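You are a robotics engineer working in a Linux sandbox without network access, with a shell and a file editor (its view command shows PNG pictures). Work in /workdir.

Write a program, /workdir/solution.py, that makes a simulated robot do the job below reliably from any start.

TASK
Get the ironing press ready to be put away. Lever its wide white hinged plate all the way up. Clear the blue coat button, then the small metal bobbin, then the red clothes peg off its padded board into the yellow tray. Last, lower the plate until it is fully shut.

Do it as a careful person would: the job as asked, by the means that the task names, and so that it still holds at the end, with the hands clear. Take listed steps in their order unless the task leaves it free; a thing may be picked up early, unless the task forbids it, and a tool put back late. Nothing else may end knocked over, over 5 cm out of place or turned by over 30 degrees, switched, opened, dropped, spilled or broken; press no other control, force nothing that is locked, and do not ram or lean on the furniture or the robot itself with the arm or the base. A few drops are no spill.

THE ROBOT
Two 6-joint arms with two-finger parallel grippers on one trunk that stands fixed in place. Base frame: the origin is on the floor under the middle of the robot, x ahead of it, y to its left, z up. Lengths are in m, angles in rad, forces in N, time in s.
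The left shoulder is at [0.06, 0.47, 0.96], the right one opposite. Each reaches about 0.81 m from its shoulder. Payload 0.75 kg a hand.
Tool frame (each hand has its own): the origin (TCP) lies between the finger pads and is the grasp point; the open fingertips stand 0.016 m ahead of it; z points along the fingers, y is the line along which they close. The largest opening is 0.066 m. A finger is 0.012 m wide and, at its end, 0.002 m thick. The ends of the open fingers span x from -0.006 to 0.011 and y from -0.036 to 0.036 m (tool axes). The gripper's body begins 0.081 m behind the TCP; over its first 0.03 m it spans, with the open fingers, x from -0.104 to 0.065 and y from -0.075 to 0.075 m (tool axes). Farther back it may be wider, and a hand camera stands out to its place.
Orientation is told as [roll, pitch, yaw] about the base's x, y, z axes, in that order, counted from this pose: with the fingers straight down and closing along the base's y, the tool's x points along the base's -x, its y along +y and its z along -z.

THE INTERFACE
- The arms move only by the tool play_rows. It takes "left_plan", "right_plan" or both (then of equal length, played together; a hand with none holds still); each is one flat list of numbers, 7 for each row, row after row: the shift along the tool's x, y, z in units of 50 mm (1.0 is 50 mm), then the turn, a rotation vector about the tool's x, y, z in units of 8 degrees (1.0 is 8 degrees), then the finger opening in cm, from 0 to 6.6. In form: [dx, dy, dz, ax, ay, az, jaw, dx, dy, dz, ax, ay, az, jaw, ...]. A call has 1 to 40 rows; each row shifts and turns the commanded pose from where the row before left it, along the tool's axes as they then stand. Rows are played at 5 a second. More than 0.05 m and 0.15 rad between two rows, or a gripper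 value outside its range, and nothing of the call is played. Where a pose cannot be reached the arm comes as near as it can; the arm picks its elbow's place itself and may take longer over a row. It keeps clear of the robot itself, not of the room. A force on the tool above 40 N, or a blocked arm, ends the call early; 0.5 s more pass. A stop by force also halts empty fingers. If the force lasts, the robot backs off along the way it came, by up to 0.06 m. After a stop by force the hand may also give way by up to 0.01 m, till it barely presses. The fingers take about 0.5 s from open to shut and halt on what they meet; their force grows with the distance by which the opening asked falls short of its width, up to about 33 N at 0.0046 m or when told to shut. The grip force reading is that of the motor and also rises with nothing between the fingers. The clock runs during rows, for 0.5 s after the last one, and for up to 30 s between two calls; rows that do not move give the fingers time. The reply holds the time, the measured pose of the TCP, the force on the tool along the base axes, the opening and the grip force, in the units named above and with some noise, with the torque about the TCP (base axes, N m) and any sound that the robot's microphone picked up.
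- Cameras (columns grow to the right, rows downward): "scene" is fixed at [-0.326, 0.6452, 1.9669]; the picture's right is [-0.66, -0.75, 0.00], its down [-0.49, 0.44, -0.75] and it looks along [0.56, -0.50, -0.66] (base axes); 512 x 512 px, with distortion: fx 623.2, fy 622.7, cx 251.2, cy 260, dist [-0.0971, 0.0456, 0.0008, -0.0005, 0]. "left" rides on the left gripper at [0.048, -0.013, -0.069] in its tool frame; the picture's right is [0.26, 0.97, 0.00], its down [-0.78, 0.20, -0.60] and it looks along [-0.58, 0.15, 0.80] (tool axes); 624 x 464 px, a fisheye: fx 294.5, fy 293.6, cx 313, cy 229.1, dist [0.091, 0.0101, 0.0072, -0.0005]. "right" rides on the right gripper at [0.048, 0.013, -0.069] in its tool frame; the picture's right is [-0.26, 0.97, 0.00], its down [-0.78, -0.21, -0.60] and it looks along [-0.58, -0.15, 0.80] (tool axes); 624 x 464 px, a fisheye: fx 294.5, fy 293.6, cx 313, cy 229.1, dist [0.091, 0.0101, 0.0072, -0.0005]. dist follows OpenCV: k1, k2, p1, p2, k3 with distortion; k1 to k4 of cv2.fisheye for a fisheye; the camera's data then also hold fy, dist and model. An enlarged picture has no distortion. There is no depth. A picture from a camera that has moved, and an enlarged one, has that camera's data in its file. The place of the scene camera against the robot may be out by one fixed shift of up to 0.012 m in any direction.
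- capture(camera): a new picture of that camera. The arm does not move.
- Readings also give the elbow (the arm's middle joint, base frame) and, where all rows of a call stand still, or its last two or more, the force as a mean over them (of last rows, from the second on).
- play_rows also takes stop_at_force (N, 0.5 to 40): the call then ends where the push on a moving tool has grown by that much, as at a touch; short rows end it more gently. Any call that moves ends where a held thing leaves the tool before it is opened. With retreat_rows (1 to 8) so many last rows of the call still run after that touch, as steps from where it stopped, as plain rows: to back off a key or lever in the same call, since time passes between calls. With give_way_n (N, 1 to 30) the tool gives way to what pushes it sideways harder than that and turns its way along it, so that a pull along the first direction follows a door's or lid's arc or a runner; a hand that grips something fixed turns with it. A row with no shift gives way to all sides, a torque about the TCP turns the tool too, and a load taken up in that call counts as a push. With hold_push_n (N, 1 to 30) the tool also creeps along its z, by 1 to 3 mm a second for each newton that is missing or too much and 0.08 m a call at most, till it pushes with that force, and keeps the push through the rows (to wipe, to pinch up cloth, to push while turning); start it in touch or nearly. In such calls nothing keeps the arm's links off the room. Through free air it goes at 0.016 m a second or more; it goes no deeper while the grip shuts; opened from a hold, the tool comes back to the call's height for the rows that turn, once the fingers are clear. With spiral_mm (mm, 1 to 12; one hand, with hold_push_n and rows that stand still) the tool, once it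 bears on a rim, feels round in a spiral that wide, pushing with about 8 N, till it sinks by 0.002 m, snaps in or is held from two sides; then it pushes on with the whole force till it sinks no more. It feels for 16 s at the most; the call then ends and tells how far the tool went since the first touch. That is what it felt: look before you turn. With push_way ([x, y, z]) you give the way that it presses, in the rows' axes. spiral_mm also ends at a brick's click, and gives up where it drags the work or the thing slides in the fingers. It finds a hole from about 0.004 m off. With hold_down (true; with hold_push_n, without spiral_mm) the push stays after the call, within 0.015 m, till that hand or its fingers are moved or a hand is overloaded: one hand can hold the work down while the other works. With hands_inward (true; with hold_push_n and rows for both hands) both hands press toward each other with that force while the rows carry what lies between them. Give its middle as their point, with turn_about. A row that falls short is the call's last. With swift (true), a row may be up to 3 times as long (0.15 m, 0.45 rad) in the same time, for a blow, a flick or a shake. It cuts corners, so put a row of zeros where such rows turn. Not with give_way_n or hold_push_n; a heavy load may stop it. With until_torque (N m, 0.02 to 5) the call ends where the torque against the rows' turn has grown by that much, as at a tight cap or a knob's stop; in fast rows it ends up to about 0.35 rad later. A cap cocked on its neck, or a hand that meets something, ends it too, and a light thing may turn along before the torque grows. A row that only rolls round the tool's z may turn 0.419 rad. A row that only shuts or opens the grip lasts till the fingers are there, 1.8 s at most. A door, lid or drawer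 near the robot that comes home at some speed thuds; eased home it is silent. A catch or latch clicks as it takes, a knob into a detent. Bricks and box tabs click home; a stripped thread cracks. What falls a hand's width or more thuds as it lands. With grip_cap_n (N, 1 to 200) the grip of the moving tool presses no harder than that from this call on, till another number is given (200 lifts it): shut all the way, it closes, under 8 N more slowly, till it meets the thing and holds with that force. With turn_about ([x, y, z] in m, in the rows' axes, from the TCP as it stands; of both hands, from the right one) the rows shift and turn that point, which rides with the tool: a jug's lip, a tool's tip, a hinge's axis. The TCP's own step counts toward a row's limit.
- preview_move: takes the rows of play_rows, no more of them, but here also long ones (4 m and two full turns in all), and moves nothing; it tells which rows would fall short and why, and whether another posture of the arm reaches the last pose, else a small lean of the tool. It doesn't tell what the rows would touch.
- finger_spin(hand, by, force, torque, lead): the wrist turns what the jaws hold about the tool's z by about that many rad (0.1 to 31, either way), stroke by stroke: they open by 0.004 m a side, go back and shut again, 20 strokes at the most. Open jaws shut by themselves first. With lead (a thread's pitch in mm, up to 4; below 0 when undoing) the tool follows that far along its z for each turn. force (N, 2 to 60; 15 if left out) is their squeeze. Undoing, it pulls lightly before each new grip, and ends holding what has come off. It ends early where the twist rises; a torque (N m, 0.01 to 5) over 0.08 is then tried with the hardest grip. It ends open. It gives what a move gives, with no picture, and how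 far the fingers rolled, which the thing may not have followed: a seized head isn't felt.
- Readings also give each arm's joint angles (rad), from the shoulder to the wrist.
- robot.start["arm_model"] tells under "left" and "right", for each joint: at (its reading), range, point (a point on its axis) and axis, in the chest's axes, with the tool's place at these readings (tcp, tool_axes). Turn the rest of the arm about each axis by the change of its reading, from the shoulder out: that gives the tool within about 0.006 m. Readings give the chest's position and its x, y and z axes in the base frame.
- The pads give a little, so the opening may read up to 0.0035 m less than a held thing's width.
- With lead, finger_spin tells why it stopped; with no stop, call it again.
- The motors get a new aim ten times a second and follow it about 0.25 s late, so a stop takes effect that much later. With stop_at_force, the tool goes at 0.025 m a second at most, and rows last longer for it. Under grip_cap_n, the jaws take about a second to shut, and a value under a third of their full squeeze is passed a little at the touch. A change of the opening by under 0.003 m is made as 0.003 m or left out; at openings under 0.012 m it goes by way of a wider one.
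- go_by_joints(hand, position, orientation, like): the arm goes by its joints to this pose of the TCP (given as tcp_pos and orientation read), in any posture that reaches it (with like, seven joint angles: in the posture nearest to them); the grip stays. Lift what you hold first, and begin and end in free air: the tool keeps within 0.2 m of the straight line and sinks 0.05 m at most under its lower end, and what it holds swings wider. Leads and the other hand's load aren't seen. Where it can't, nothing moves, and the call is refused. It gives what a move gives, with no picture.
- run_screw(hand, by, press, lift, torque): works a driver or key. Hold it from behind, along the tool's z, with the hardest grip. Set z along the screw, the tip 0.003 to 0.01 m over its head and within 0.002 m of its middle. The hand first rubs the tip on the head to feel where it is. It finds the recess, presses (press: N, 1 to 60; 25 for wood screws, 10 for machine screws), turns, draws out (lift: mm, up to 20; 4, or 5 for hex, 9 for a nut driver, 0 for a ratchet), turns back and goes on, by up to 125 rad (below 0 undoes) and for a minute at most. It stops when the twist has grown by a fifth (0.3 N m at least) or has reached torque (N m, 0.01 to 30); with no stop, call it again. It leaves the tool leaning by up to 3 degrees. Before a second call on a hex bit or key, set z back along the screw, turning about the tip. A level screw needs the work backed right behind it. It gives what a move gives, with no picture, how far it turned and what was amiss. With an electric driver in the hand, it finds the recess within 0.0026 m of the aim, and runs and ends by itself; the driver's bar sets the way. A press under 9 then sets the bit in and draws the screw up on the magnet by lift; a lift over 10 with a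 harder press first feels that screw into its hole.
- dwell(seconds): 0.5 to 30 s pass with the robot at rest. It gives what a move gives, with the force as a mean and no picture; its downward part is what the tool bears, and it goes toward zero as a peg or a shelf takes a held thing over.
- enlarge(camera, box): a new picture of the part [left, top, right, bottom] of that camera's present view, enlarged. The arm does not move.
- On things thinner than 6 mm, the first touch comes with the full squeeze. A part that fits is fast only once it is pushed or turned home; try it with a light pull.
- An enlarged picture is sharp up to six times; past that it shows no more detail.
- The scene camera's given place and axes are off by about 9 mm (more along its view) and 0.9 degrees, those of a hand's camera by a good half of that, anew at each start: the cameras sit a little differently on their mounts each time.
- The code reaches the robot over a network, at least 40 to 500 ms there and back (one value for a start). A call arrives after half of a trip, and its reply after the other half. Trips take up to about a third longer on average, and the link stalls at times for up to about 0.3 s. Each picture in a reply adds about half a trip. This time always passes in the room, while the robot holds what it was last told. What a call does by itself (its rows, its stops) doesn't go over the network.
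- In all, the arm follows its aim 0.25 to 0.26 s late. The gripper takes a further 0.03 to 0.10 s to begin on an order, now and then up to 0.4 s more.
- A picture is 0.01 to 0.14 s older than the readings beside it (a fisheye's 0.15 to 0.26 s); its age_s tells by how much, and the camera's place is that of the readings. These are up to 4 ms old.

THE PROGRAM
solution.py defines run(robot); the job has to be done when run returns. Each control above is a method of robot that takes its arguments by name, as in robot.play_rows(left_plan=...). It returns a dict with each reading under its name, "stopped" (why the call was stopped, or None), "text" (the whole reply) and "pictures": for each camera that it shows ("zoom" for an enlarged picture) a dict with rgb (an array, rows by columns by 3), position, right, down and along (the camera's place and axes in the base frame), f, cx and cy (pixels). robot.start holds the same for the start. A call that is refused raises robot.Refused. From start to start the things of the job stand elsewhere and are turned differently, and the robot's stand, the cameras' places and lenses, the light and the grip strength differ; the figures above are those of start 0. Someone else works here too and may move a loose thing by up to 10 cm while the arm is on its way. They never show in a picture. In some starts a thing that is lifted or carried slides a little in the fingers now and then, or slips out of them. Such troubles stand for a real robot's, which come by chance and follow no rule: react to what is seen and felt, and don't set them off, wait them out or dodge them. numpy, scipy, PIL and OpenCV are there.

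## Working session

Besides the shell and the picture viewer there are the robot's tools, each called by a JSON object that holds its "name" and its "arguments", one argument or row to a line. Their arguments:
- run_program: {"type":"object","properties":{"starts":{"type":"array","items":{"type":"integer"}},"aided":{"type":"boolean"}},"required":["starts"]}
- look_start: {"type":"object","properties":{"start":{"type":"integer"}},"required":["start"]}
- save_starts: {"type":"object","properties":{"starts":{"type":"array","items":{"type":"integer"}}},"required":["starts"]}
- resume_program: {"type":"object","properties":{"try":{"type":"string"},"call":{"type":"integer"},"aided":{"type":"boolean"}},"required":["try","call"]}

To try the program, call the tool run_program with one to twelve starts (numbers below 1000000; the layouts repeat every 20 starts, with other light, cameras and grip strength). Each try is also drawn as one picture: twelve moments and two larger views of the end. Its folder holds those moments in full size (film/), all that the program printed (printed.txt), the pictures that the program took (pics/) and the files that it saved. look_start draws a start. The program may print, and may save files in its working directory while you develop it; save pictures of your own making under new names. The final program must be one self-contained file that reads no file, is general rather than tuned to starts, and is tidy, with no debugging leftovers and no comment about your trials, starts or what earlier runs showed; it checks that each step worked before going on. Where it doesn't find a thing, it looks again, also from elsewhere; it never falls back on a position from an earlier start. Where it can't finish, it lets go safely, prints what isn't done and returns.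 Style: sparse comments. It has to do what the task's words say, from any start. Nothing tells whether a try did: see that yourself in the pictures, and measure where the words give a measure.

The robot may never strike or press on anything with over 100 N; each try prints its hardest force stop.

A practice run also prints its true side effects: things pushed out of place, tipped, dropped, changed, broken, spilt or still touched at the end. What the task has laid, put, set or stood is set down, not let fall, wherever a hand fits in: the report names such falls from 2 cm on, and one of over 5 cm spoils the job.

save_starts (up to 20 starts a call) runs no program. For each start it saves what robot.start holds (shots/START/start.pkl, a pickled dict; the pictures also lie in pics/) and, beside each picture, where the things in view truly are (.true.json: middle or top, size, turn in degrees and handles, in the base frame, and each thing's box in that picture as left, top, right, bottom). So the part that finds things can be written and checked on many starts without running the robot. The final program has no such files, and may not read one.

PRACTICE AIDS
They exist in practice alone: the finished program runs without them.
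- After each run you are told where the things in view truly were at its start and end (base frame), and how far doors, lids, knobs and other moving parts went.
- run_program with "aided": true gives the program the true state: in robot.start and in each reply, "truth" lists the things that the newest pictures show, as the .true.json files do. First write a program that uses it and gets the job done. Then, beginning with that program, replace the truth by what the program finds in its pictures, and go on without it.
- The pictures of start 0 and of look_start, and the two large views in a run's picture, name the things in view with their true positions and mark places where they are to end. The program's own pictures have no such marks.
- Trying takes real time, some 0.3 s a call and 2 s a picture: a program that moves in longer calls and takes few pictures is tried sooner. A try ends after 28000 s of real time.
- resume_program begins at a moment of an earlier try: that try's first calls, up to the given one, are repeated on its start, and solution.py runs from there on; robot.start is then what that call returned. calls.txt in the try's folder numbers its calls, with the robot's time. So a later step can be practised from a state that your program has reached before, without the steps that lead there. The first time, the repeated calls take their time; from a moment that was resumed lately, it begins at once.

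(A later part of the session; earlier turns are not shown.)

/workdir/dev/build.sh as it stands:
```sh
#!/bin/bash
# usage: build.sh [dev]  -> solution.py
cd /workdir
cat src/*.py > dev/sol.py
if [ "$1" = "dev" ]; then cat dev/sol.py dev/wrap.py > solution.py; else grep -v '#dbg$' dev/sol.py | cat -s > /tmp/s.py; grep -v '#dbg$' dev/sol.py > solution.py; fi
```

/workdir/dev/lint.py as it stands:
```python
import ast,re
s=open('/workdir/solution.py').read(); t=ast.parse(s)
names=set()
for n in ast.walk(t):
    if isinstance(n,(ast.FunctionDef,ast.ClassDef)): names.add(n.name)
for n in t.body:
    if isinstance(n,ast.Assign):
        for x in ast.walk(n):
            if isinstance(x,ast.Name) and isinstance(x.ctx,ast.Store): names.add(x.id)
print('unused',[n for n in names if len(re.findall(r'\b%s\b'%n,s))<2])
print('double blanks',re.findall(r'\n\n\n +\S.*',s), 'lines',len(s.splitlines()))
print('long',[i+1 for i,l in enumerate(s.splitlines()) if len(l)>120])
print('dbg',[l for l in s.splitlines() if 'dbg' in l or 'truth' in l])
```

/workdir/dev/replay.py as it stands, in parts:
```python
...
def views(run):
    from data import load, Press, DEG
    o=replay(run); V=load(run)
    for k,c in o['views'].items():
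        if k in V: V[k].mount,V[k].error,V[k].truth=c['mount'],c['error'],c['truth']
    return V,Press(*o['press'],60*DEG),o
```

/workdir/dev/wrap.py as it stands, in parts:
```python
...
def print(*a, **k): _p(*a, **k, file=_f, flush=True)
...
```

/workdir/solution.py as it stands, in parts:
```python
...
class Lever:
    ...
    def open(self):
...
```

```bash
cd /workdir; cat src/e_scene.py; cat src/g_clear.py
```

```text
BOARD, IN_TRAY, TABLE = "on the board", "in the tray", "on the table"
LEVELS = {BOARD: 0.0, IN_TRAY: TABLE_Z + 0.004, TABLE: TABLE_Z}
TRAY_WALL, TABLE_FRONT = 0.004, -0.25

Stance = namedtuple("Stance", "point heading lean")


def block(low, high, step):
    """Points that fill a box."""
    grid = np.meshgrid(*[np.linspace(a, b, int((b - a) / step) + 2) for a, b in zip(low, high)])
    return np.stack(grid, -1).reshape(-1, 3)


HAND_BODY = np.vstack([block([-0.025, -0.075, -0.115], [0.025, 0.075, -0.081], 0.025),
                       block([-0.112, -0.023, -0.14], [-0.04, 0.023, -0.094], 0.025),
                       block([0.04, -0.025, -0.10], [0.065, 0.025, -0.081], 0.025),
                       block([0.04, -0.02, -0.08], [0.052, 0.02, -0.068], 0.025),
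                       block([-0.04, -0.04, -0.25], [0.04, 0.04, -0.115], 0.04)])


def finger_points(opening):
    finger = np.vstack([line(FINGER_HULL[a], FINGER_HULL[b], 14) for a, b in ((0, 5), (1, 3), (2, 4), (1, 6))])
    return np.vstack([(finger + Y * opening / 2) * [1, side, 1] for side in (-1, 1)])


def bite(lean):
    """In the tool frame: the point of a surface whose thing the leaning fingertips pinch best."""
    ahead = 0.005 * max(1 - lean / (45 * DEG), 0)
    return np.array([TIP_NEAR - ahead * np.cos(lean), 0, TIP_Z + ahead * np.sin(lean)])


def standing(stance):
    axes = leaning(stance.heading, stance.lean)
    return stance.point - axes @ bite(stance.lean), axes


def anywhere(points, eye):
    return True


class Scene:
    """What is known of the press, the tray and the loose things."""

    def __init__(self, press):
        self.press, self.tray, self.things = press, None, {}

    def level(self, place):
        return self.press.origin[2] + LEVELS[place]

    def place_at(self, point):
        return min(LEVELS, key=lambda place: abs(self.level(place) - point[2]))

    def surface(self, place, margin=0.0):
        def shows(points, eye):
            local = self.press.to_local(points)
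            if place == BOARD:
                inside = (abs(local[..., :2]) < [BOARD_X - 0.004 + margin, BOARD_Y - 0.004 + margin]).all(-1)
                return inside & ~hidden_by_plate(self.press, eye, points)
            beyond = (abs(self.tray.to_local(points)[..., :2]) - TRAY.size[:2] / 2).max(-1) if self.tray else 1.0
            if place == IN_TRAY:
                return beyond < margin
            return (TABLE_FRONT < local[..., 0]) & (local[..., 0] < -BOARD_X + margin) & (beyond > 0.005)
        return shows

    def lookalikes(self, kind):
        """Under glare the other things can pass for metal."""
        return [thing for thing in self.things.values() if kind is BOBBIN and thing.kind is not BOBBIN]

    def search(self, view, kind, place):
        if place == IN_TRAY:
            centre, reach = self.tray.origin, 0.09
        else:
            centre, reach = self.press.to_base([0 if place == BOARD else -0.25, 0.05, 0]), 0.35
        centre = np.r_[centre[:2], self.level(place)]
        return locate(view, kind, centre, reach, self.surface(place), self.lookalikes(kind))

    def search_near(self, view, thing, reach):
        surface = self.surface(self.place_at(thing.origin), 0.008)
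        return locate(view, thing.kind, thing.origin, reach, surface, self.lookalikes(thing.kind))

    def search_tumbled(self, view, kind):
        """A thing that has come to lie on its edge in the tray shows only as a lump among the others."""
        centre = np.r_[self.tray.origin[:2], self.level(IN_TRAY)]
        others = [thing for thing in self.things.values() if thing.kind is not kind]
        lump = locate(view, LUMP, centre, 0.09, self.surface(IN_TRAY), others)
        return lump and Thing(kind, lump.origin, 0.0, lump.score)

    def search_tray(self, view):
        """Update the tray's pose, if the view shows enough of it."""
        centre = self.press.to_base([-0.25, 0.1, TABLE_Z])
        tray = locate(view, TRAY, centre, 0.35, anywhere)
        tray = tray and locate(view, TRAY, tray.origin, 0.03, anywhere)
        if tray is None:
            return
        rim = tray.to_base(block(TRAY.size * [-0.5, -0.5, 1], TRAY.size * [0.5, 0.5, 1], 0.01))
        seen = np.mean(sample(view.free(), view.project(rim)) > 0.99)
        print('      tray', self.press.to_local(tray.origin) * 1000, '%.1f deg score %.2f seen %.2f' % (tray.yaw / DEG, tray.score, seen))  #dbg
        if seen > 0.65:
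            self.move_tray(tray)

    def move_tray(self, tray):
        """What lies in the tray moves with it."""
        if self.tray:
            turn = (tray.yaw - self.tray.yaw + np.pi / 2) % np.pi - np.pi / 2
            tray = Thing(TRAY, tray.origin, self.tray.yaw + turn)
            for name, thing in self.things.items():
                if self.place_at(thing.origin) == IN_TRAY:
                    origin = tray.to_base(self.tray.to_local(thing.origin))
                    self.things[name] = Thing(thing.kind, origin, thing.yaw + turn)
        self.tray = tray

    def follow_tray(self, view):
        """Tell whether a close view of a part of the tray shows it moved, and note where to."""
        tray = locate(view, TRAY._replace(least_score=0.25), self.tray.origin, 0.12, anywhere, yaws=[self.tray.yaw])
        print('      tray there?', tray and (tray.origin - self.tray.origin) * 1000, tray and '%.2f' % tray.score)  #dbg
        moved = tray and np.linalg.norm(tray.origin - self.tray.origin) > 0.011
        if moved:
            self.move_tray(tray)
        return moved

    def room(self, points, floor=None, skip=None):
        """How far these points stay from everything but one surface and one thing."""
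        local, plate = self.press.to_local(points), self.press.to_plate(points, self.press.angle)
        gaps = [box_distance(plate, PLATE_LOW, PLATE_HIGH),
                box_distance(plate, BAR - [0.01, BAR_HALF + 0.01, 0.01], BAR + [0.05, BAR_HALF + 0.01, 0.01]),
                box_distance(local, [BOARD_X, -BOARD_Y, TABLE_Z], HINGE + [0.05, BOARD_Y, 0.03])]
        if floor != BOARD:
            gaps.append(box_distance(local, [-BOARD_X, -BOARD_Y, TABLE_Z], [BOARD_X, BOARD_Y, 0]))
        if floor is None:
            gaps.append(local[..., 2] - TABLE_Z)
        in_tray = self.tray.to_local(points)
        from_wall = abs((abs(in_tray[..., :2]) - TRAY.size[:2] / 2).max(-1) + TRAY_WALL / 2) - TRAY_WALL / 2
        gaps.append(np.maximum(from_wall, in_tray[..., 2] - TRAY.size[2]))
        gaps += [thing.distance(points) for name, thing in self.things.items() if name != skip]
        return np.min(gaps)

    def headroom(self, pose):
        body = self.press.to_plate(pose[0] + HAND_BODY @ pose[1].T, self.press.angle)
        return box_distance(body, np.r_[BAR[0] - 0.01, PLATE_LOW[1:]], PLATE_HIGH).min()

    def best_stance(self, arm, kind, place, opening, choices, load=None):
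        """Of (stance, cost) choices, the one that suits the arm and leaves the most room; None if none will do."""
        fingers, ranked = finger_points(opening), []
        for stance, cost in choices:
            tcp, axes = standing(stance)
            body = self.room(tcp + HAND_BODY @ axes.T, None, kind.name)
            tips = self.room(tcp + fingers @ axes.T, place, kind.name)
            held = 1.0 if load is None else self.room(tcp + load @ axes.T, place, kind.name)
            if body > 0.003 and min(tips, held) > -0.003:
                lack = np.maximum([0.03 - body, 0.014 - body, 0.006 - tips, 0.014 - held], 0)
                ranked.append((cost + lack @ [30, 150, 400, 300], stance))
        best = (np.inf, None)
        for cost, stance in sorted(ranked, key=lambda choice: choice[0]):
            if cost >= best[0]:
                break
            cost += self.strain(arm, standing(stance))
            if cost < best[0]:
                best = cost, stance
        self.cost = best[0]  #dbg
        return best[1]

    def strain(self, arm, pose):
        """The cost of the arm's posture: high near a joint's end, a straight elbow or wrist, or the plate."""
        if np.linalg.norm(arm.to_wrist(pose)) > arm.joints.reach:
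            return np.inf
        angles, miss = arm.joints.solve(pose, np.array([-arm.heading_to(pose[0]), 0.4, 1.5, 0, 1.0, 0]))
        spare = np.min(abs(angles[:, None] - arm.joints.range))
        forearm = self.room(line(*arm.joints.chain(angles)[1][[2, 4]], 6))
        elbow, wrist = angles[2], angles[4]
        if miss > 0.0005 or spare < 0.06 or elbow < 0.4 or wrist < 0.15 or forearm < 0.055:
            return np.inf
        return 10 * (max(0.9 - elbow, 0) + max(0.45 - wrist, 0) + max(0.2 - spare, 0)) + 0.5 * abs(angles[3])


CARRY_HEIGHT, LOW_LANE = 0.028, LEVELS[IN_TRAY] + 0.041
NEAR_EDGE, OFF_EDGE = 0.02 - BOARD_X, -0.055 - BOARD_X
LEANS = np.arange(0, 53, 4) * DEG
# Hand, place in the press's frame, heading and lean.
VIEWPOINTS = (("left", (-0.26, 0.22, 0.16), -35, 10), ("left", (-0.20, 0.10, 0.14), -20, 15),
              ("left", (-0.22, 0.28, 0.14), -55, 10), ("left", (-0.34, 0.28, 0.16), -45, 0),
              ("right", (-0.24, -0.15, 0.16), 35, 10))


def is_sure(thing):
    return thing.score > thing.kind.least_score + 0.18


def shunning(failed, choices):
    """Raise the cost of the stances that are like one that has failed, and drop those that keep failing."""
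    def alike(a, b):
        return np.linalg.norm(a.point - b.point) < 0.015 and np.cos(a.heading - b.heading) > np.cos(18 * DEG)
    counts = [sum(alike(stance, other) for other in failed) for stance, _ in choices]
    return [(stance, cost + 1.2 * count) for (stance, cost), count in zip(choices, counts) if count < 4]


def gape(kind):
    return kind.size[1] + (0.022 if kind.round else 0.032)


class Clearer:
    """Moves loose things from the open press into the tray."""

    def __init__(self, arms, press):
        self.arms, self.press, self.scene = {arm.hand: arm for arm in arms}, press, Scene(press)
        self.stowed = set()

    def make_way(self, arm):
        for other in self.arms.values():
            if other is not arm and other.side * other.pose[0][1] < 0.33:
                other.go((np.array([0.28, other.side * 0.4, 1.16]), leaning(-other.side * 20 * DEG, 10 * DEG)))

    def look(self, arm):
        view = arm.view()
        arm.calibrate(view, self.press)
        return view

    def views(self):
        """Pictures of the board and the tray, each from another place."""
        for hand, place, heading, lean in VIEWPOINTS:
            arm = self.arms[hand]
            self.make_way(arm)
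            arm.jaw = OPEN
            arm.go((self.press.to_base(place), leaning(self.press.yaw + heading * DEG, lean * DEG)))
            view = self.look(arm)
            print('   view', place, fit_error.n)  #dbg
            self.scene.search_tray(view)
            if self.scene.tray:
                yield view
        if not self.scene.tray:
            raise Trouble("the tray was not found")

    def find(self, kind):
        """Look where the thing should be, then elsewhere; note on the way where the others lie."""
        scene, strays, tumbled, found = self.scene, [], None, None
        for view in self.views():
            known = scene.things.get(kind.name)
            for other in LOOSE:
                thing = scene.search(view, other, IN_TRAY if other.name in self.stowed else BOARD)
                thing = thing and scene.search_near(view, thing, 0.01)
                self.tell(other, thing)  #dbg
                if thing:
                    scene.things[other.name] = thing
            if scene.things.get(kind.name) is not known:
                return scene.things[kind.name]
            for thing in filter(None, [scene.search(view, kind, place) for place in LEVELS]):
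                self.tell(kind, thing)  #dbg
                if is_sure(thing) or any(s.distance(thing.origin) < 0.005 for s in strays):
                    found = max(found or thing, thing, key=lambda t: t.score)
                strays.append(thing)
            if found and kind.name not in self.stowed:
                break
            tumbled = tumbled or scene.search_tumbled(view, kind)
        return found or tumbled

    def tell(self, kind, thing):  #dbg
        truth = self.arms['left'].robot.truth; name = {BUTTON.name: 'coat button', BOBBIN.name: 'empty bobbin', PEG.name: 'clothes peg'}[kind.name]  #dbg
        true = (np.array(truth[name]['centre']) - truth['ironing press plate']['pivot'] + HINGE) * 1000 if name in truth else []  #dbg
        print('     ', kind.name, thing and self.press.to_local(thing.origin) * 1000, thing and '%.2f %s yaw %.0f' % (thing.score, self.scene.place_at(thing.origin), thing.yaw / DEG), 'true', true)  #dbg
  #dbg
    def pick_stance(self, arm, thing, failed):
        ahead = arm.heading_to(thing.origin)
        if thing.kind.round:
            headings = [(ahead + turn, 0.0) for turn in np.arange(-90, 91, 15) * DEG]
        else:
            headings = [(thing.yaw + end + skew * DEG, 0.15 * abs(skew))
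                        for end in (0, np.pi) for skew in range(-30, 31, 10)]
        choices = [(Stance(thing.origin, heading, lean), cost + 2 * abs(lean - 12 * DEG) + 1 - np.cos(heading - ahead))
                   for heading, cost in headings for lean in LEANS]
        place = self.scene.place_at(thing.origin)
        return self.scene.best_stance(arm, thing.kind, place, gape(thing.kind), shunning(failed, choices))

    def set_down_stance(self, arm, kind, held, place, failed):
        """Round things go to the tray's far corners, which leaves the near side to the long one."""
        if place == IN_TRAY:
            spots = level_grid([-0.034, -0.025, -0.012, 0, 0.012, 0.025, 0.034], [-0.019, -0.011, 0, 0.011, 0.019])
            spots = spots.reshape(-1, 3)
            away = spots @ self.scene.tray.axes.T @ self.press.axes[:, 0]
            costs = 3 - 50 * np.abs(spots)[:, 0] - 70 * away if kind.round else 0 * away
            spots = self.scene.tray.to_base(spots)
        else:
            spots = self.press.to_base([[x, y, 0] for x in (-0.10, -0.06) for y in (-0.04, 0, 0.04, 0.08, 0.12)])
            costs = np.zeros(len(spots))
        spots[:, 2] = self.scene.level(place)
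        ahead = arm.heading_to(spots.mean(0))
        choices = [(Stance(spot, ahead + turn, lean),
                    cost + 80 * kind.size[0] * abs(lean - held.lean) + (1 - np.cos(turn)) / 2)
                   for spot, cost in zip(spots, costs) for turn in np.arange(-75, 76, 15) * DEG for lean in LEANS[::2]
                   if abs(lean - held.lean) < 33 * DEG]
        load = Thing(kind, np.zeros(3), 0.0).outline() @ leaning(0, held.lean) + bite(held.lean)
        return self.scene.best_stance(arm, kind, place, kind.size[1] + 0.004, shunning(failed, choices), load)

    def is_low(self, pose):
        x, _, z = self.press.to_local(pose[0])
        return x < -BOARD_X and z < 0

    def raised(self, pose, height):
        """The pose with its tips at least this high above the board, drawn back where the plate is in the way."""
        tip = self.press.to_local(pose[0] + pose[1] @ [TIP_NEAR, 0, TIP_Z])
        above = shifted(pose, Z * max(height - tip[2], 0))
        lack = max(min(self.scene.headroom(pose), 0.025) - self.scene.headroom(above), 0)
        return shifted(above, -self.press.axes[:, 0] * lack / np.sin(self.press.angle))

    def drawn_back(self, pose, x):
        return shifted(pose, self.press.axes[:, 0] * min(x - self.press.to_local(pose[0])[0], 0))

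    def way_out(self, pose):
        """Poses that lead from a thing's place into free air, clear of the plate and of the board's edge."""
        if self.is_low(pose):
            hover = self.raised(pose, LOW_LANE)
            back = self.drawn_back(hover, OFF_EDGE)
            return hover, back, self.raised(shifted(back, 0.04 * pose[1][:, 0]), 2 * CARRY_HEIGHT)
        hover = self.raised(pose, CARRY_HEIGHT)
        return hover, shifted(self.drawn_back(hover, NEAR_EDGE), 0.03 * Z)

    def pick(self, arm, thing, stance, least_width):
        """Come down around the thing, centre on it and pinch it; return the stance, or None if that failed."""
        kind, scene, level = thing.kind, self.scene, thing.origin[2]
        self.make_way(arm)
        arm.jaw = gape(kind)
        if not arm.go(*self.way_out(standing(stance))[::-1], within=0.004):
            return None
        hover, hover_angles = self.look(arm), arm.angles
        print('   hover', fit_error.n, np.round(arm.angles, 2).tolist())  #dbg
        skew, miss = stance.heading - thing.yaw, np.zeros(3)
        thing = scene.search_near(hover, thing, 0.02)
        self.tell(kind, thing)  #dbg
        for leeway in (1, 1, 1.5, 2):
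            if thing is None:
                return None
            turn = 0.0 if kind.round else (thing.yaw + skew - stance.heading + np.pi / 2) % np.pi - np.pi / 2
            stance = Stance(thing.origin, stance.heading + turn * (abs(turn) > 4 * DEG), stance.lean)
            if abs(turn) > 25 * DEG or not arm.touch_down(shifted(standing(stance), -miss), level, 0.009):
                return None
            arm.feel(Z, level - arm.lowest_tip(), 0.0005)
            hover.error = arm.effect(hover_angles) @ arm.bias
            close, thing = (scene.search_near(view, thing, 0.02) for view in (arm.view(), hover))
            self.tell(kind, close)  #dbg
            if close and (is_sure(close) or thing is None or np.linalg.norm(close.origin - thing.origin) < 0.006):
                thing = close
            self.tell(kind, thing)  #dbg
            if thing:
                tcp, axes = arm.pose
                landed = np.r_[(tcp + axes @ bite(stance.lean))[:2], level]
                along, across, _ = (thing.origin - landed) @ rot(Z * stance.heading)
                print('   landed: along %.1f across %.1f' % (along * 1000, across * 1000), 'miss', (landed - stance.point) * 1000)  #dbg
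                if abs(along) < leeway * (0.0022 if kind.round else 0.004) and abs(across) < leeway * 0.003:
                    arm.set_jaw(0.0, grip_cap_n=18)
                    print('   width', arm.width)  #dbg
                    return stance if least_width < arm.width < kind.size[1] + 0.008 else None
                miss += 0.5 * (landed - stance.point)
        return None

    def step_down(self, arm, held, stance):
        """Poses that lead off the board's front edge and down, turning part of the way to a stance."""
        turn = (stance.heading - held.heading + np.pi) % (2 * np.pi) - np.pi
        for share, height in ((0.3, CARRY_HEIGHT), (0.6, LOW_LANE)):
            point = self.press.to_base([OFF_EDGE, self.press.to_local(held.point)[1], height])
            poses = {lean: standing(Stance(point, held.heading + share * turn, lean)) for lean in LEANS[::-1]}
            yield poses[min(poses, key=lambda lean: self.scene.strain(arm, poses[lean]) + abs(lean - stance.lean))]

    def carry(self, arm, held, stance):
        """Bring the held thing over a stance, close above the board and then close above the tray's rim."""
        out, into = self.way_out(arm.pose), self.way_out(standing(stance))[::-1]
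        if self.scene.place_at(stance.point) == BOARD:
            way = *out, *into
        elif self.is_low(arm.pose):
            way = *out[:2], into[-1]
        else:
            way = out[0], self.drawn_back(out[0], NEAR_EDGE), *self.step_down(arm, held, stance), into[-1]
        return arm.go(*way, step=0.02)

    def over_tray(self, arm, thing):
        """Whether the floor around the held thing is yellow."""
        view = arm.view()
        ring = thing.origin + 0.017 * rot(np.outer(np.arange(0, 2 * np.pi, 0.1), Z)) @ X
        sight = ring + np.linspace(0, 0.2, 6)[:, None, None] * (view.camera()[0] - ring)
        bare = np.min([other.distance(sight) for other in (thing, *self.scene.things.values())], (0, 1)) > 0.003
        pixels = view.project(ring)
        yellow = looks_yellow(sample(view.rgb, pixels))[bare & (sample(view.free(), pixels) > 0.99)]
        print('   yellow %.2f of %d' % (yellow.sum() / max(len(yellow), 1), len(yellow)))  #dbg
        return yellow.sum() >= 0.4 * len(yellow)

    def deliver(self, arm, kind, held):
        """Set the held thing down in the tray, or else on the board; tell whether it went into the tray."""
        scene, failed = self.scene, []
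        scene.things.pop(kind.name, None)
        arm.go(shifted(arm.pose, 0.006 * Z), self.way_out(standing(held))[0], step=0.012)
        for attempt in range(8):
            if arm.empty:
                print("The %s slipped out of the fingers." % kind.name)
                return False
            place, stance = IN_TRAY, attempt < 6 and self.set_down_stance(arm, kind, held, IN_TRAY, failed)
            if not stance:
                place, stance = BOARD, self.set_down_stance(arm, kind, held, BOARD, failed)
            if not stance:
                place, stance = scene.place_at(held.point), held
            print('   set down', place, self.press.to_local(stance.point) * 1000, scene.tray.to_local(stance.point)[:2] * 1000, '%.0f %.0f %.1f' % (stance.heading / DEG, stance.lean / DEG, scene.cost), arm.width)  #dbg
            if not self.carry(arm, held, stance) or (place == IN_TRAY and scene.follow_tray(self.look(arm))):
                continue
            landed = not arm.empty and arm.touch_down(standing(stance), stance.point[2], 0.005 + 0.002 * attempt)
            print('   down', landed, arm.width, np.round(arm.angles, 2).tolist())  #dbg
            thing = Thing(kind, stance.point, stance.heading)
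            if landed and not arm.empty and (place != IN_TRAY or self.over_tray(arm, thing)):
                self.release(arm, kind)
                scene.things[kind.name] = thing
                return place == IN_TRAY
            failed.append(stance)
        return False

    def release(self, arm, kind):
        arm.push([arm.pose], [-2 * Z])
        arm.set_jaw(max(arm.width, kind.size[1]) + 0.007)
        arm.go(shifted(arm.pose, 0.008 * Z), step=0.008)

    def move(self, arm, thing, stance, least_width):
        """Pick a thing and deliver it; tell whether that worked. What is still held after a failure is put back."""
        held = None
        try:
            held = self.pick(arm, thing, stance, least_width)
            return held and self.deliver(arm, thing.kind, held)
        finally:
            if held and arm.jaw == 0.0 and not arm.empty:
                self.carry(arm, held, held)
                arm.touch_down(standing(held), held.point[2], np.inf)
            if arm.jaw == 0.0:
                self.release(arm, thing.kind)
            arm.go(*self.way_out(arm.pose), step=0.02)

    def stow(self, kind):
        """Bring one thing into the tray, and see that it lies there."""
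        failed = []
        for attempt in itertools.count():
            thing = self.find(kind)
            if thing is None and kind.name not in self.stowed:
                raise Trouble("the %s was not found" % kind.name)
            if thing is None or self.scene.place_at(thing.origin) == IN_TRAY:
                if kind.name not in self.stowed:
                    print("The %s fell into the tray." % kind.name)
                    self.scene.things[kind.name] = thing
                    self.stowed.add(kind.name)
                return
            if attempt == 10:
                raise Trouble("the %s could not be moved" % kind.name)
            self.stowed.discard(kind.name)
            for arm in self.arms.values():
                stance = self.pick_stance(arm, thing, failed)
                if stance:
                    break
            else:
                raise Trouble("the %s lies out of reach" % kind.name)
            print(kind.name, arm.hand, '%.0f %.0f %.1f' % (stance.heading / DEG, stance.lean / DEG, self.scene.cost))  #dbg
            if self.move(arm, thing, stance, (0.7 if attempt < 3 else 0.3) * kind.size[1]):
                self.stowed.add(kind.name)
            else:
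                failed.append(stance)

    def confirm(self):
        """Before the plate comes down, see that the earlier things still lie in the tray."""
        for kind in LOOSE[:-1]:
            self.stow(kind)
```

```bash
cd /workdir; cat dev/replay.py; echo ------; cat dev/replay2.py; echo -----; cat src/c_things.py; ls runs; grep -n "tray there" runs/*/log.txt | head -40
```

```text
"""replay.py RUN: re-run the run's own solution.py on its recorded replies; cache every locate call and the arm/press state."""
import sys, glob, pickle, os, builtins, copy, numpy as np
def replay(run):
    fn='/workdir/dev/rp_%s.pkl'%run
    if os.path.exists(fn): return pickle.load(open(fn,'rb'))
    d='/workdir/runs/'+run; recs=[pickle.load(open(f,'rb')) for f in sorted(glob.glob(d+'/rec*.pkl'))]
    src=open(d+'/solution.py').read().split('import pickle, time')[0]; g={'print':lambda *a,**k:None,'__name__':'m'}; exec(src,g)
    out=dict(views={},state={},finds=[])
    class R:
        Refused=RuntimeError
        def __init__(s): s.start=recs[0][2]; s.n=0; s.truth={t['name']:t for t in s.start.get('truth',[])}
        def __getattr__(s,name):
            def call(**kw):
                out['state'][s.n]={a.hand:dict(bias=a.bias.copy(),pose=a.pose,angles=a.angles,mount=a.mount,error=a.error) for a in arms}
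                s.n+=1; n,k,r=recs[s.n]; assert n==name,(s.n,n,name); s.truth.update({t['name']:t for t in r.get('truth',[])}); return r
            return call
    r=R(); arms=[]; A=g['Arm']; init=A.__init__; view=A.view; views={}; loc=g['locate']; S=g['Scene']; si=S.__init__; scenes=[]
    def i2(s,*a): init(s,*a); arms.append(s)
    def v2(s,picture=None):
        v=view(s,picture); v.n=r.n if picture is None else s.hand; v.hand=s.hand; v.truth=dict(r.truth); views[v.n]=v; return v
    def s2(s,*a): si(s,*a); scenes.append(s)
    def l2(v,kind,centre,reach,*surface):
        t=loc(v,kind,centre,reach,*surface); out['finds'].append((v.n,kind.name,centre,reach,t and (t.origin,t.yaw,t.score))); return t
    A.__init__=i2; A.view=v2; g['locate']=l2; S.__init__=s2
    try: g['run'](r)
    except Exception as e: print('replay ended',r.n,repr(e)[:100])
    out['views']={k:dict(hand=v.hand,pose=v.pose,opening=v.opening,mount=v.mount,error=v.error,truth=v.truth) for k,v in views.items()}
    if scenes: out['press']=(scenes[0].press.origin,scenes[0].press.yaw)
    pickle.dump(out,open(fn,'wb')); return out
def views(run):
    from data import load, Press, DEG
    o=replay(run); V=load(run)
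    for k,c in o['views'].items():
        if k in V: V[k].mount,V[k].error,V[k].truth=c['mount'],c['error'],c['truth']
    return V,Press(*o['press'],60*DEG),o
------
"""views(run): like replay.views but keeps the injected tail of the run's program."""
import replay, re
src=open('/workdir/dev/replay.py').read().replace("src=open(d+'/solution.py').read().split('import pickle, time')[0];","full=open(d+'/solution.py').read(); src=full.split('import pickle, time')[0]+''.join(full.partition('# dev only')[1:]);")
exec(src)
-----
def ramp(value, low, high):
    return np.clip((value - low) / (high - low), 0, 1)


def redness(rgb):
    return np.log((rgb[..., 0] + 8) / (rgb[..., 1] + 8))


def looks_blue(rgb, seen, _):
    """Nearer to violet than the board's cloth, which holds under glare too."""
    tint = np.log((rgb[..., 2] + 8) / (rgb[..., 1] + 8))
    return ramp(tint - max(np.median(tint[seen]), 0), 0.1, 0.22) * ramp(blueness(rgb), 0.2, 0.35)


def looks_red(rgb, *_):
    return ramp(redness(rgb), 0.5, 0.9)


def looks_yellow(rgb, *_):
    return ramp(-blueness(rgb), 0.6, 1.0) * (1 - ramp(redness(rgb), 0.4, 0.6))


def looks_metal(rgb, seen, step):
    """Neither blue, red nor yellow, and unlike the surface around it."""
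    rgb = cv2.GaussianBlur(rgb, (0, 0), 0.0007 / step)
    filled = np.where(seen[..., None], rgb, np.median(rgb[seen], 0)).astype(np.uint8)
    around = cv2.medianBlur(filled, int(0.03 / step) * 2 + 1).astype(np.float32)
    unlike = abs(np.log((grey(rgb) + 8) / (grey(around) + 8))) + 2 * abs(blueness(rgb) - blueness(around))
    coloured = np.maximum(looks_blue(rgb, seen, step), looks_red(rgb))
    coloured = cv2.dilate(coloured, np.ones((int(0.004 / step) | 1,) * 2))
    return ramp(unlike, 0.15, 0.55) * (1 - coloured) * (1 - looks_yellow(rgb))


def looks_foreign(rgb, seen, _):
    """Greyer or bluer than the tray."""
    return ramp(blueness(rgb) - np.median(blueness(rgb)[seen]), 0.3, 0.9)


Kind = namedtuple("Kind", "name size round looks least_score")
BUTTON = Kind("blue coat button", np.array([0.022, 0.022, 0.004]), True, looks_blue, 0.35)
BOBBIN = Kind("metal bobbin", np.array([0.021, 0.021, 0.012]), True, looks_metal, 0.45)
PEG = Kind("red clothes peg", np.array([0.074, 0.014, 0.011]), False, looks_red, 0.25)
TRAY = Kind("yellow tray", np.array([0.130, 0.100, 0.022]), False, looks_yellow, 0.4)
LUMP = Kind("lump", np.array([0.012, 0.012, 0.012]), True, looks_foreign, 0.33)
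LOOSE = BUTTON, BOBBIN, PEG


class Thing(Frame):
    """A thing's origin is the middle of its foot; x runs along its length."""

    def __init__(self, kind, origin, yaw, score=1.0):
        super().__init__(origin, yaw)
        self.kind, self.score = kind, score

    def distance(self, points):
        local, size = self.to_local(points), self.kind.size
        if self.kind.round:
            local = np.stack([np.hypot(local[..., 0], local[..., 1]), 0 * local[..., 1], local[..., 2]], -1)
        return box_distance(local, size * [-0.5, -0.5, 0], size * [0.5, 0.5, 1])

    def outline(self):
        """Points around the thing's foot and top."""
        size = self.kind.size
        if self.kind.round:
            ring = rot(np.outer(np.arange(8) * np.pi / 4, Z)) @ X
        else:
            ring = level_grid(np.linspace(-1, 1, 7), [-1, 1]).reshape(-1, 3)
        return self.to_base(np.vstack([ring * size / 2, ring * size / 2 + size * Z]))


def template(kind, yaw, step):
    """Weights that sum to one on a thing's top view and to minus one on a rim around it."""
    rim = 0.008 + 0.05 * kind.size[0]
    reach = np.arange(int((np.hypot(*kind.size[:2]) / 2 + rim) / step) + 1) * step
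    across = np.r_[-reach[:0:-1], reach]
    away = Thing(kind, np.zeros(3), yaw).distance(level_grid(across, across, kind.size[2] / 2))
    inside, around = away <= 0, (away > 0) & (away < rim)
    return (inside / inside.sum() - around / around.sum()).astype(np.float32)


def likely_yaws(evidence):
    outlines = cv2.findContours((evidence.T > 0).astype(np.uint8), cv2.RETR_EXTERNAL, cv2.CHAIN_APPROX_SIMPLE)[0]
    outlines = sorted(outlines, key=cv2.contourArea, reverse=True)[:3]
    large = [o for o in outlines if cv2.contourArea(o) > 0.2 * cv2.contourArea(outlines[0])]
    return [cv2.minAreaRect(o)[2] * DEG - turn for o in large for turn in (0, np.pi / 2)]


def locate(view, kind, centre, reach, surface, others=(), yaws=None):
    """Find a thing on the level of centre, apart from the others; surface tells which points of that level count."""
    step = max(0.0005, reach / 200, kind.size[1] / 80)
    across = np.arange(-reach - kind.size[0], reach + kind.size[0], step)
    grid = level_grid(across, across) + centre
    eye, free, layers = view.camera()[0], view.free(), []
    for height in (0.0015, kind.size[2] - 0.0015):
        points = grid + height * Z
        pixels = view.project(points)
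        behind = eye + (points - eye) * (eye[2] - centre[2]) / max(eye[2] - centre[2] - height, 1e-3)
        seen = (sample(free, pixels) > 0.99) & surface(behind, eye)
        if not seen.any():
            return None
        layers.append(((kind.looks(sample(view.rgb, pixels), seen, step) - 0.5) * seen).astype(np.float32))
    best, near = None, (abs(grid - centre) <= reach).all(-1)
    for other in others:
        near &= other.distance(grid) > 0.004
    for yaw in [0.0] if kind.round else yaws or likely_yaws(layers[1]):
        scores = cv2.filter2D(np.min(layers, 0), -1, template(kind, yaw, step), borderType=cv2.BORDER_CONSTANT) * near
        peak = np.unravel_index(scores.argmax(), scores.shape)
        if scores[peak] > (best.score if best else kind.least_score):
            best = Thing(kind, grid[peak], yaw, scores[peak])
    return best


002_start0
003_start0
004_start0
005_start0
006_start0
007_start1
007_start10
007_start11
007_start14
007_start16
007_start18
007_start19
007_start2
007_start3
007_start5
007_start7
007_start8
008_start1
008_start10
008_start7
009_start10
009_start3
009_start7
010_start10
010_start7
011_start10
012_start10
012_start7
013_start10
014_start10
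014_start3
014_start5
015_start1
016_start1
017_start1
017_start3
018_start0
018_start1
018_start10
018_start7
019_start11
019_start2
019_start5
019_start8
020_start14
020_start2
020_start5
020_start8
021_start14
021_start2
021_start5
021_start8
022_start24
022_start26
022_start29
022_start32
022_start33
022_start36
023_start40
023_start41
023_start42
023_start43
023_start44
023_start45
024_start45
025_start46
025_start47
025_start48
025_start49
025_start50
025_start51
025_start52
025_start53
025_start54
025_start55
026_start48
026_start50
027_start45
027_start47
027_start48
027_start51
028_start45
028_start47
028_start50
028_start52
029_start45
029_start47
029_start48
029_start50
030_start41
030_start43
030_start45
030_start54
031_start42
031_start45
031_start49
031_start54
032_start56
032_start57
032_start58
032_start59
032_start60
032_start61
032_start62
032_start63
032_start64
032_start65
033_start57
033_start58
033_start65
034_start58
035_start58
036_start58
037_start58
038_start66
038_start67
038_start68
038_start69
038_start70
038_start71
038_start72
038_start73
038_start74
038_start75
038_start76
038_start77
039_start73
040_start73
runs/030_start43/log.txt:100:      tray there? [-5.  0.  0.] 0.45
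runs/030_start54/log.txt:91:      tray there? [-3.7 -5.   0. ] 0.48
runs/031_start42/log.txt:69:      tray there? [-1.2  2.5  0. ] 0.61
runs/031_start42/log.txt:123:      tray there? [-2.5 -2.5  0. ] 0.58
runs/031_start45/log.txt:96:      tray there? [ 0.  -2.5  0. ] 0.44
runs/031_start45/log.txt:152:      tray there? [ 0.  -1.2  0. ] 0.56
runs/031_start45/log.txt:218:      tray there? [-3.7 -3.7  0. ] 0.43
runs/031_start49/log.txt:77:      tray there? [-1.2 -1.2  0. ] 0.55
runs/031_start49/log.txt:124:      tray there? [7.5 0.  0. ] 0.56
runs/031_start54/log.txt:75:      tray there? [-1.2 -2.5  0. ] 0.47
runs/033_start57/log.txt:53:      tray there? [-1.2  0.   0. ] 0.53
runs/033_start57/log.txt:76:      tray there? [-2.5  0.   0. ] 0.53
runs/033_start57/log.txt:103:      tray there? [-3.7 -1.2  0. ] 0.43
runs/033_start58/log.txt:79:      tray there? [ 1.3 -2.5  0. ] 0.46
runs/033_start58/log.txt:102:      tray there? [-1.2 -2.5  0. ] 0.34
runs/033_start65/log.txt:57:      tray there? [-1.2  3.8  0. ] 0.40
runs/033_start65/log.txt:85:      tray there? [-3.7  0.   0. ] 0.41
runs/033_start65/log.txt:112:      tray there? [-5.  -3.7  0. ] 0.34
runs/039_start73/log.txt:64:      tray there? [-2.5 -5.   0. ] 0.37
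runs/039_start73/log.txt:87:      tray there? [ 0.  -2.5  0. ] 0.45
runs/039_start73/log.txt:110:      tray there? [-2.5 -2.5  0. ] 0.34
```

```bash
cd /workdir/dev; sed -i 's/def l2(v,kind,centre,reach,\*surface):/def l2(v,kind,centre,reach,*surface,**kw):/; s/t=loc(v,kind,centre,reach,\*surface);/t=loc(v,kind,centre,reach,*surface,**kw);/' replay.py; head -20 data.py; grep -n "def tray_is_there" -A12 src_040/e_scene.py
cat > t72.py <<'E'
import sys, numpy as np
np.set_printoptions(precision=1, suppress=True)
import replay, replay2
g={'__name__':'m'}; exec(open('/workdir/solution.py').read(),g)
import data
for run in sys.argv[1:]:
    V,press,o=(replay2 if run[:3] in('030','031') else replay).views(run)
    trays=[f for f in o['finds'] if f[1]=='yellow tray']
    yaw=None
    for n,_,centre,reach,t in trays:
        if abs(reach-0.03)<1e-6 and t: yaw=t[1]; continue
        if reach>0.3: continue
        if abs(reach-0.03)<1e-6 or n not in V: continue
        v=V[n]; res=[]
        for d in ([0,0,0],[.03,0,0],[-.03,0,0],[0,.05,0],[0,-.05,0],[.07,.07,0],[-.07,-.07,0],[0,.1,0],[0,-.1,0]):
            tr=g['locate'](v,g['TRAY']._replace(least_score=.25),centre+d,0.12,g['anywhere'],yaws=[yaw])
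            res.append(None if tr is None else (np.round((tr.origin-centre)[:2]*1000).astype(int).tolist(),round(float(tr.score),2)))
        print(run,n,'reach',reach,res[0],'others:',sorted({str(r and r[0]) for r in res[1:]}))
E
python t72.py 033_start57 033_start58 033_start65 039_start73 031_start42 031_start45 031_start49 031_start54 030_start43 030_start54 2>&1 | tail -40
```

```text
import sys, glob, pickle, time; sys.path.insert(0,'/workdir/dev')
import os; os.system('cat /workdir/src/*.py > /workdir/dev/sol.py')
from sol import *
np.set_printoptions(precision=1, suppress=True, linewidth=200)
def load(run):
    run=glob.glob('/workdir/runs/'+run)[0]; out={}; last=None
    for f in sorted(glob.glob(run+'/rec*.pkl')):
        n,kw,r=pickle.load(open(f,'rb')); i=int(f[-7:-4])
        if 'left_tcp_pos' in r: last=r
        def mk(h,pic):
            v=View(pic,read_pose(last,h),last[h+'_width'],np.zeros(6),np.zeros(6)); v.hand=h; v.truth={t['name']:t for t in r.get('truth',[])}; v.rep=last; return v
        if n=='start':
            out['start']=r
            for h in ('left','right'):
                if h in r['pictures']: out[h]=mk(h,r['pictures'][h])
        elif n in('capture','enlarge') and kw['camera']!='scene': out[i]=mk(kw['camera'],list(r['pictures'].values())[0])
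    return out
def show(ims,cols=3,w=None):
    ims=[np.clip(i,0,255).astype(np.uint8) for i in ims]
    if w: ims=[cv2.resize(i,(w,w*i.shape[0]//i.shape[1]),interpolation=cv2.INTER_AREA) for i in ims]
114:    def tray_is_there(self, view):
115-        """Whether a close view of a part of the tray bears out its known pose."""
116-        tray = locate(view, TRAY._replace(least_score=0.25), self.tray.origin, 0.03, anywhere, yaws=[self.tray.yaw])
117-        print('      tray there?', tray and (tray.origin - self.tray.origin) * 1000, tray and '%.2f' % tray.score)  #dbg
118-        return tray and is_same_place(tray, self.tray)
119-
120-    def room(self, points, floor=None, skip=None):
121-        """How far these points stay from everything but one surface and one thing."""
122-        local, plate = self.press.to_local(points), self.press.to_plate(points, self.press.angle)
123-        gaps = [box_distance(plate, PLATE_LOW, PLATE_HIGH),
124-                box_distance(plate, BAR - [0.01, BAR_HALF + 0.01, 0.01], BAR + [0.05, BAR_HALF + 0.01, 0.01]),
125-                box_distance(local, [BOARD_X, -BOARD_Y, TABLE_Z], HINGE + [0.05, BOARD_Y, 0.03])]
126-        if floor != BOARD:
```

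```bash
cd /workdir/dev; cat > t72.py <<'E'
import sys, numpy as np
np.set_printoptions(precision=1, suppress=True)
import replay, replay2
g={'__name__':'m'}; exec(open('/workdir/solution.py').read(),g)
import data
for run in sys.argv[1:]:
    V,press,o=(replay2 if run[:3] in('030','031') else replay).views(run)
    trays=[f for f in o['finds'] if f[1]=='yellow tray']
    yaw=None; wide={f[0] for f in trays if f[3]>.3}
    for n,_,centre,reach,t in trays:
        if n in wide:
            if reach<.1 and t: yaw=t[1]
            continue
        if n not in V: continue
        v=V[n]; res=[]
        for d in ([0,0,0],[.03,0,0],[-.03,0,0],[0,.05,0],[0,-.05,0],[.07,.07,0],[-.07,-.07,0],[0,.1,0],[0,-.1,0]):
            tr=g['locate'](v,g['TRAY']._replace(least_score=.25),centre+d,0.12,g['anywhere'],yaws=[yaw])
            res.append(None if tr is None else (np.round((tr.origin-centre)[:2]*1000).astype(int).tolist(),round(float(tr.score),2)))
        print(run,n,'reach',reach,res[0],'others:',sorted({str(r and r[0]) for r in res[1:]}))
E
rm -f rp_033* rp_039* rp_031* rp_030*; python t72.py 033_start57 033_start58 033_start65 039_start73 031_start42 031_start45 031_start49 031_start54 030_start43 030_start54 2>&1 | tail -40
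```

```text
033_start57 65 reach 0.03 ([-1, 0], 0.53) others: ['[-1, 0]']
033_start57 88 reach 0.03 ([-2, 0], 0.53) others: ['[-2, 0]']
033_start57 115 reach 0.03 ([-4, -1], 0.43) others: ['[-4, -1]']
033_start58 83 reach 0.03 ([1, -2], 0.46) others: ['[1, -2]']
033_start58 105 reach 0.03 ([-1, -2], 0.34) others: ['[-1, -2]']
033_start65 68 reach 0.03 ([-1, 4], 0.4) others: ['[-1, 4]']
033_start65 97 reach 0.03 ([-4, 0], 0.41) others: ['[-4, 0]']
033_start65 128 reach 0.03 ([-5, -4], 0.34) others: ['[-5, -4]']
039_start73 84 reach 0.03 ([-2, -5], 0.37) others: ['[-2, -5]']
039_start73 109 reach 0.03 ([0, -2], 0.45) others: ['[0, -2]']
039_start73 135 reach 0.03 ([-2, -2], 0.34) others: ['[-2, -2]']
031_start42 81 reach 0.03 ([-1, 3], 0.61) others: ['[-1, 3]']
031_start42 134 reach 0.03 ([-2, -2], 0.58) others: ['[-2, -2]']
031_start45 102 reach 0.03 ([0, -2], 0.44) others: ['[0, -2]']
031_start45 154 reach 0.03 ([0, -1], 0.56) others: ['[0, -1]']
031_start45 211 reach 0.03 ([-4, -4], 0.43) others: ['[-4, -4]']
031_start49 83 reach 0.03 ([-1, -1], 0.55) others: ['[-1, -1]']
031_start49 131 reach 0.03 ([8, 0], 0.56) others: ['[8, 0]']
031_start54 86 reach 0.03 ([-1, -2], 0.47) others: ['[-1, -2]']
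030_start43 117 reach 0.03 ([-5, 0], 0.45) others: ['[-5, 0]']
030_start54 93 reach 0.03 ([-4, -5], 0.48) others: ['[-4, -5]']
```

```bash
cd /workdir; bash dev/build.sh; python dev/lint.py; cp solution.py dev/solution_041.py; cp -r src dev/src_041; cd dev; timeout 500 python smoke.py 033_start57 ../solution.py 2>&1 | tail -8
```

```text
unused ['run']
double blanks [] lines 1444
long []
dbg []
reached 150 of 151 calls 198 | Done: the button, the bobbin and the peg are in the tray, and the press is shut.
```

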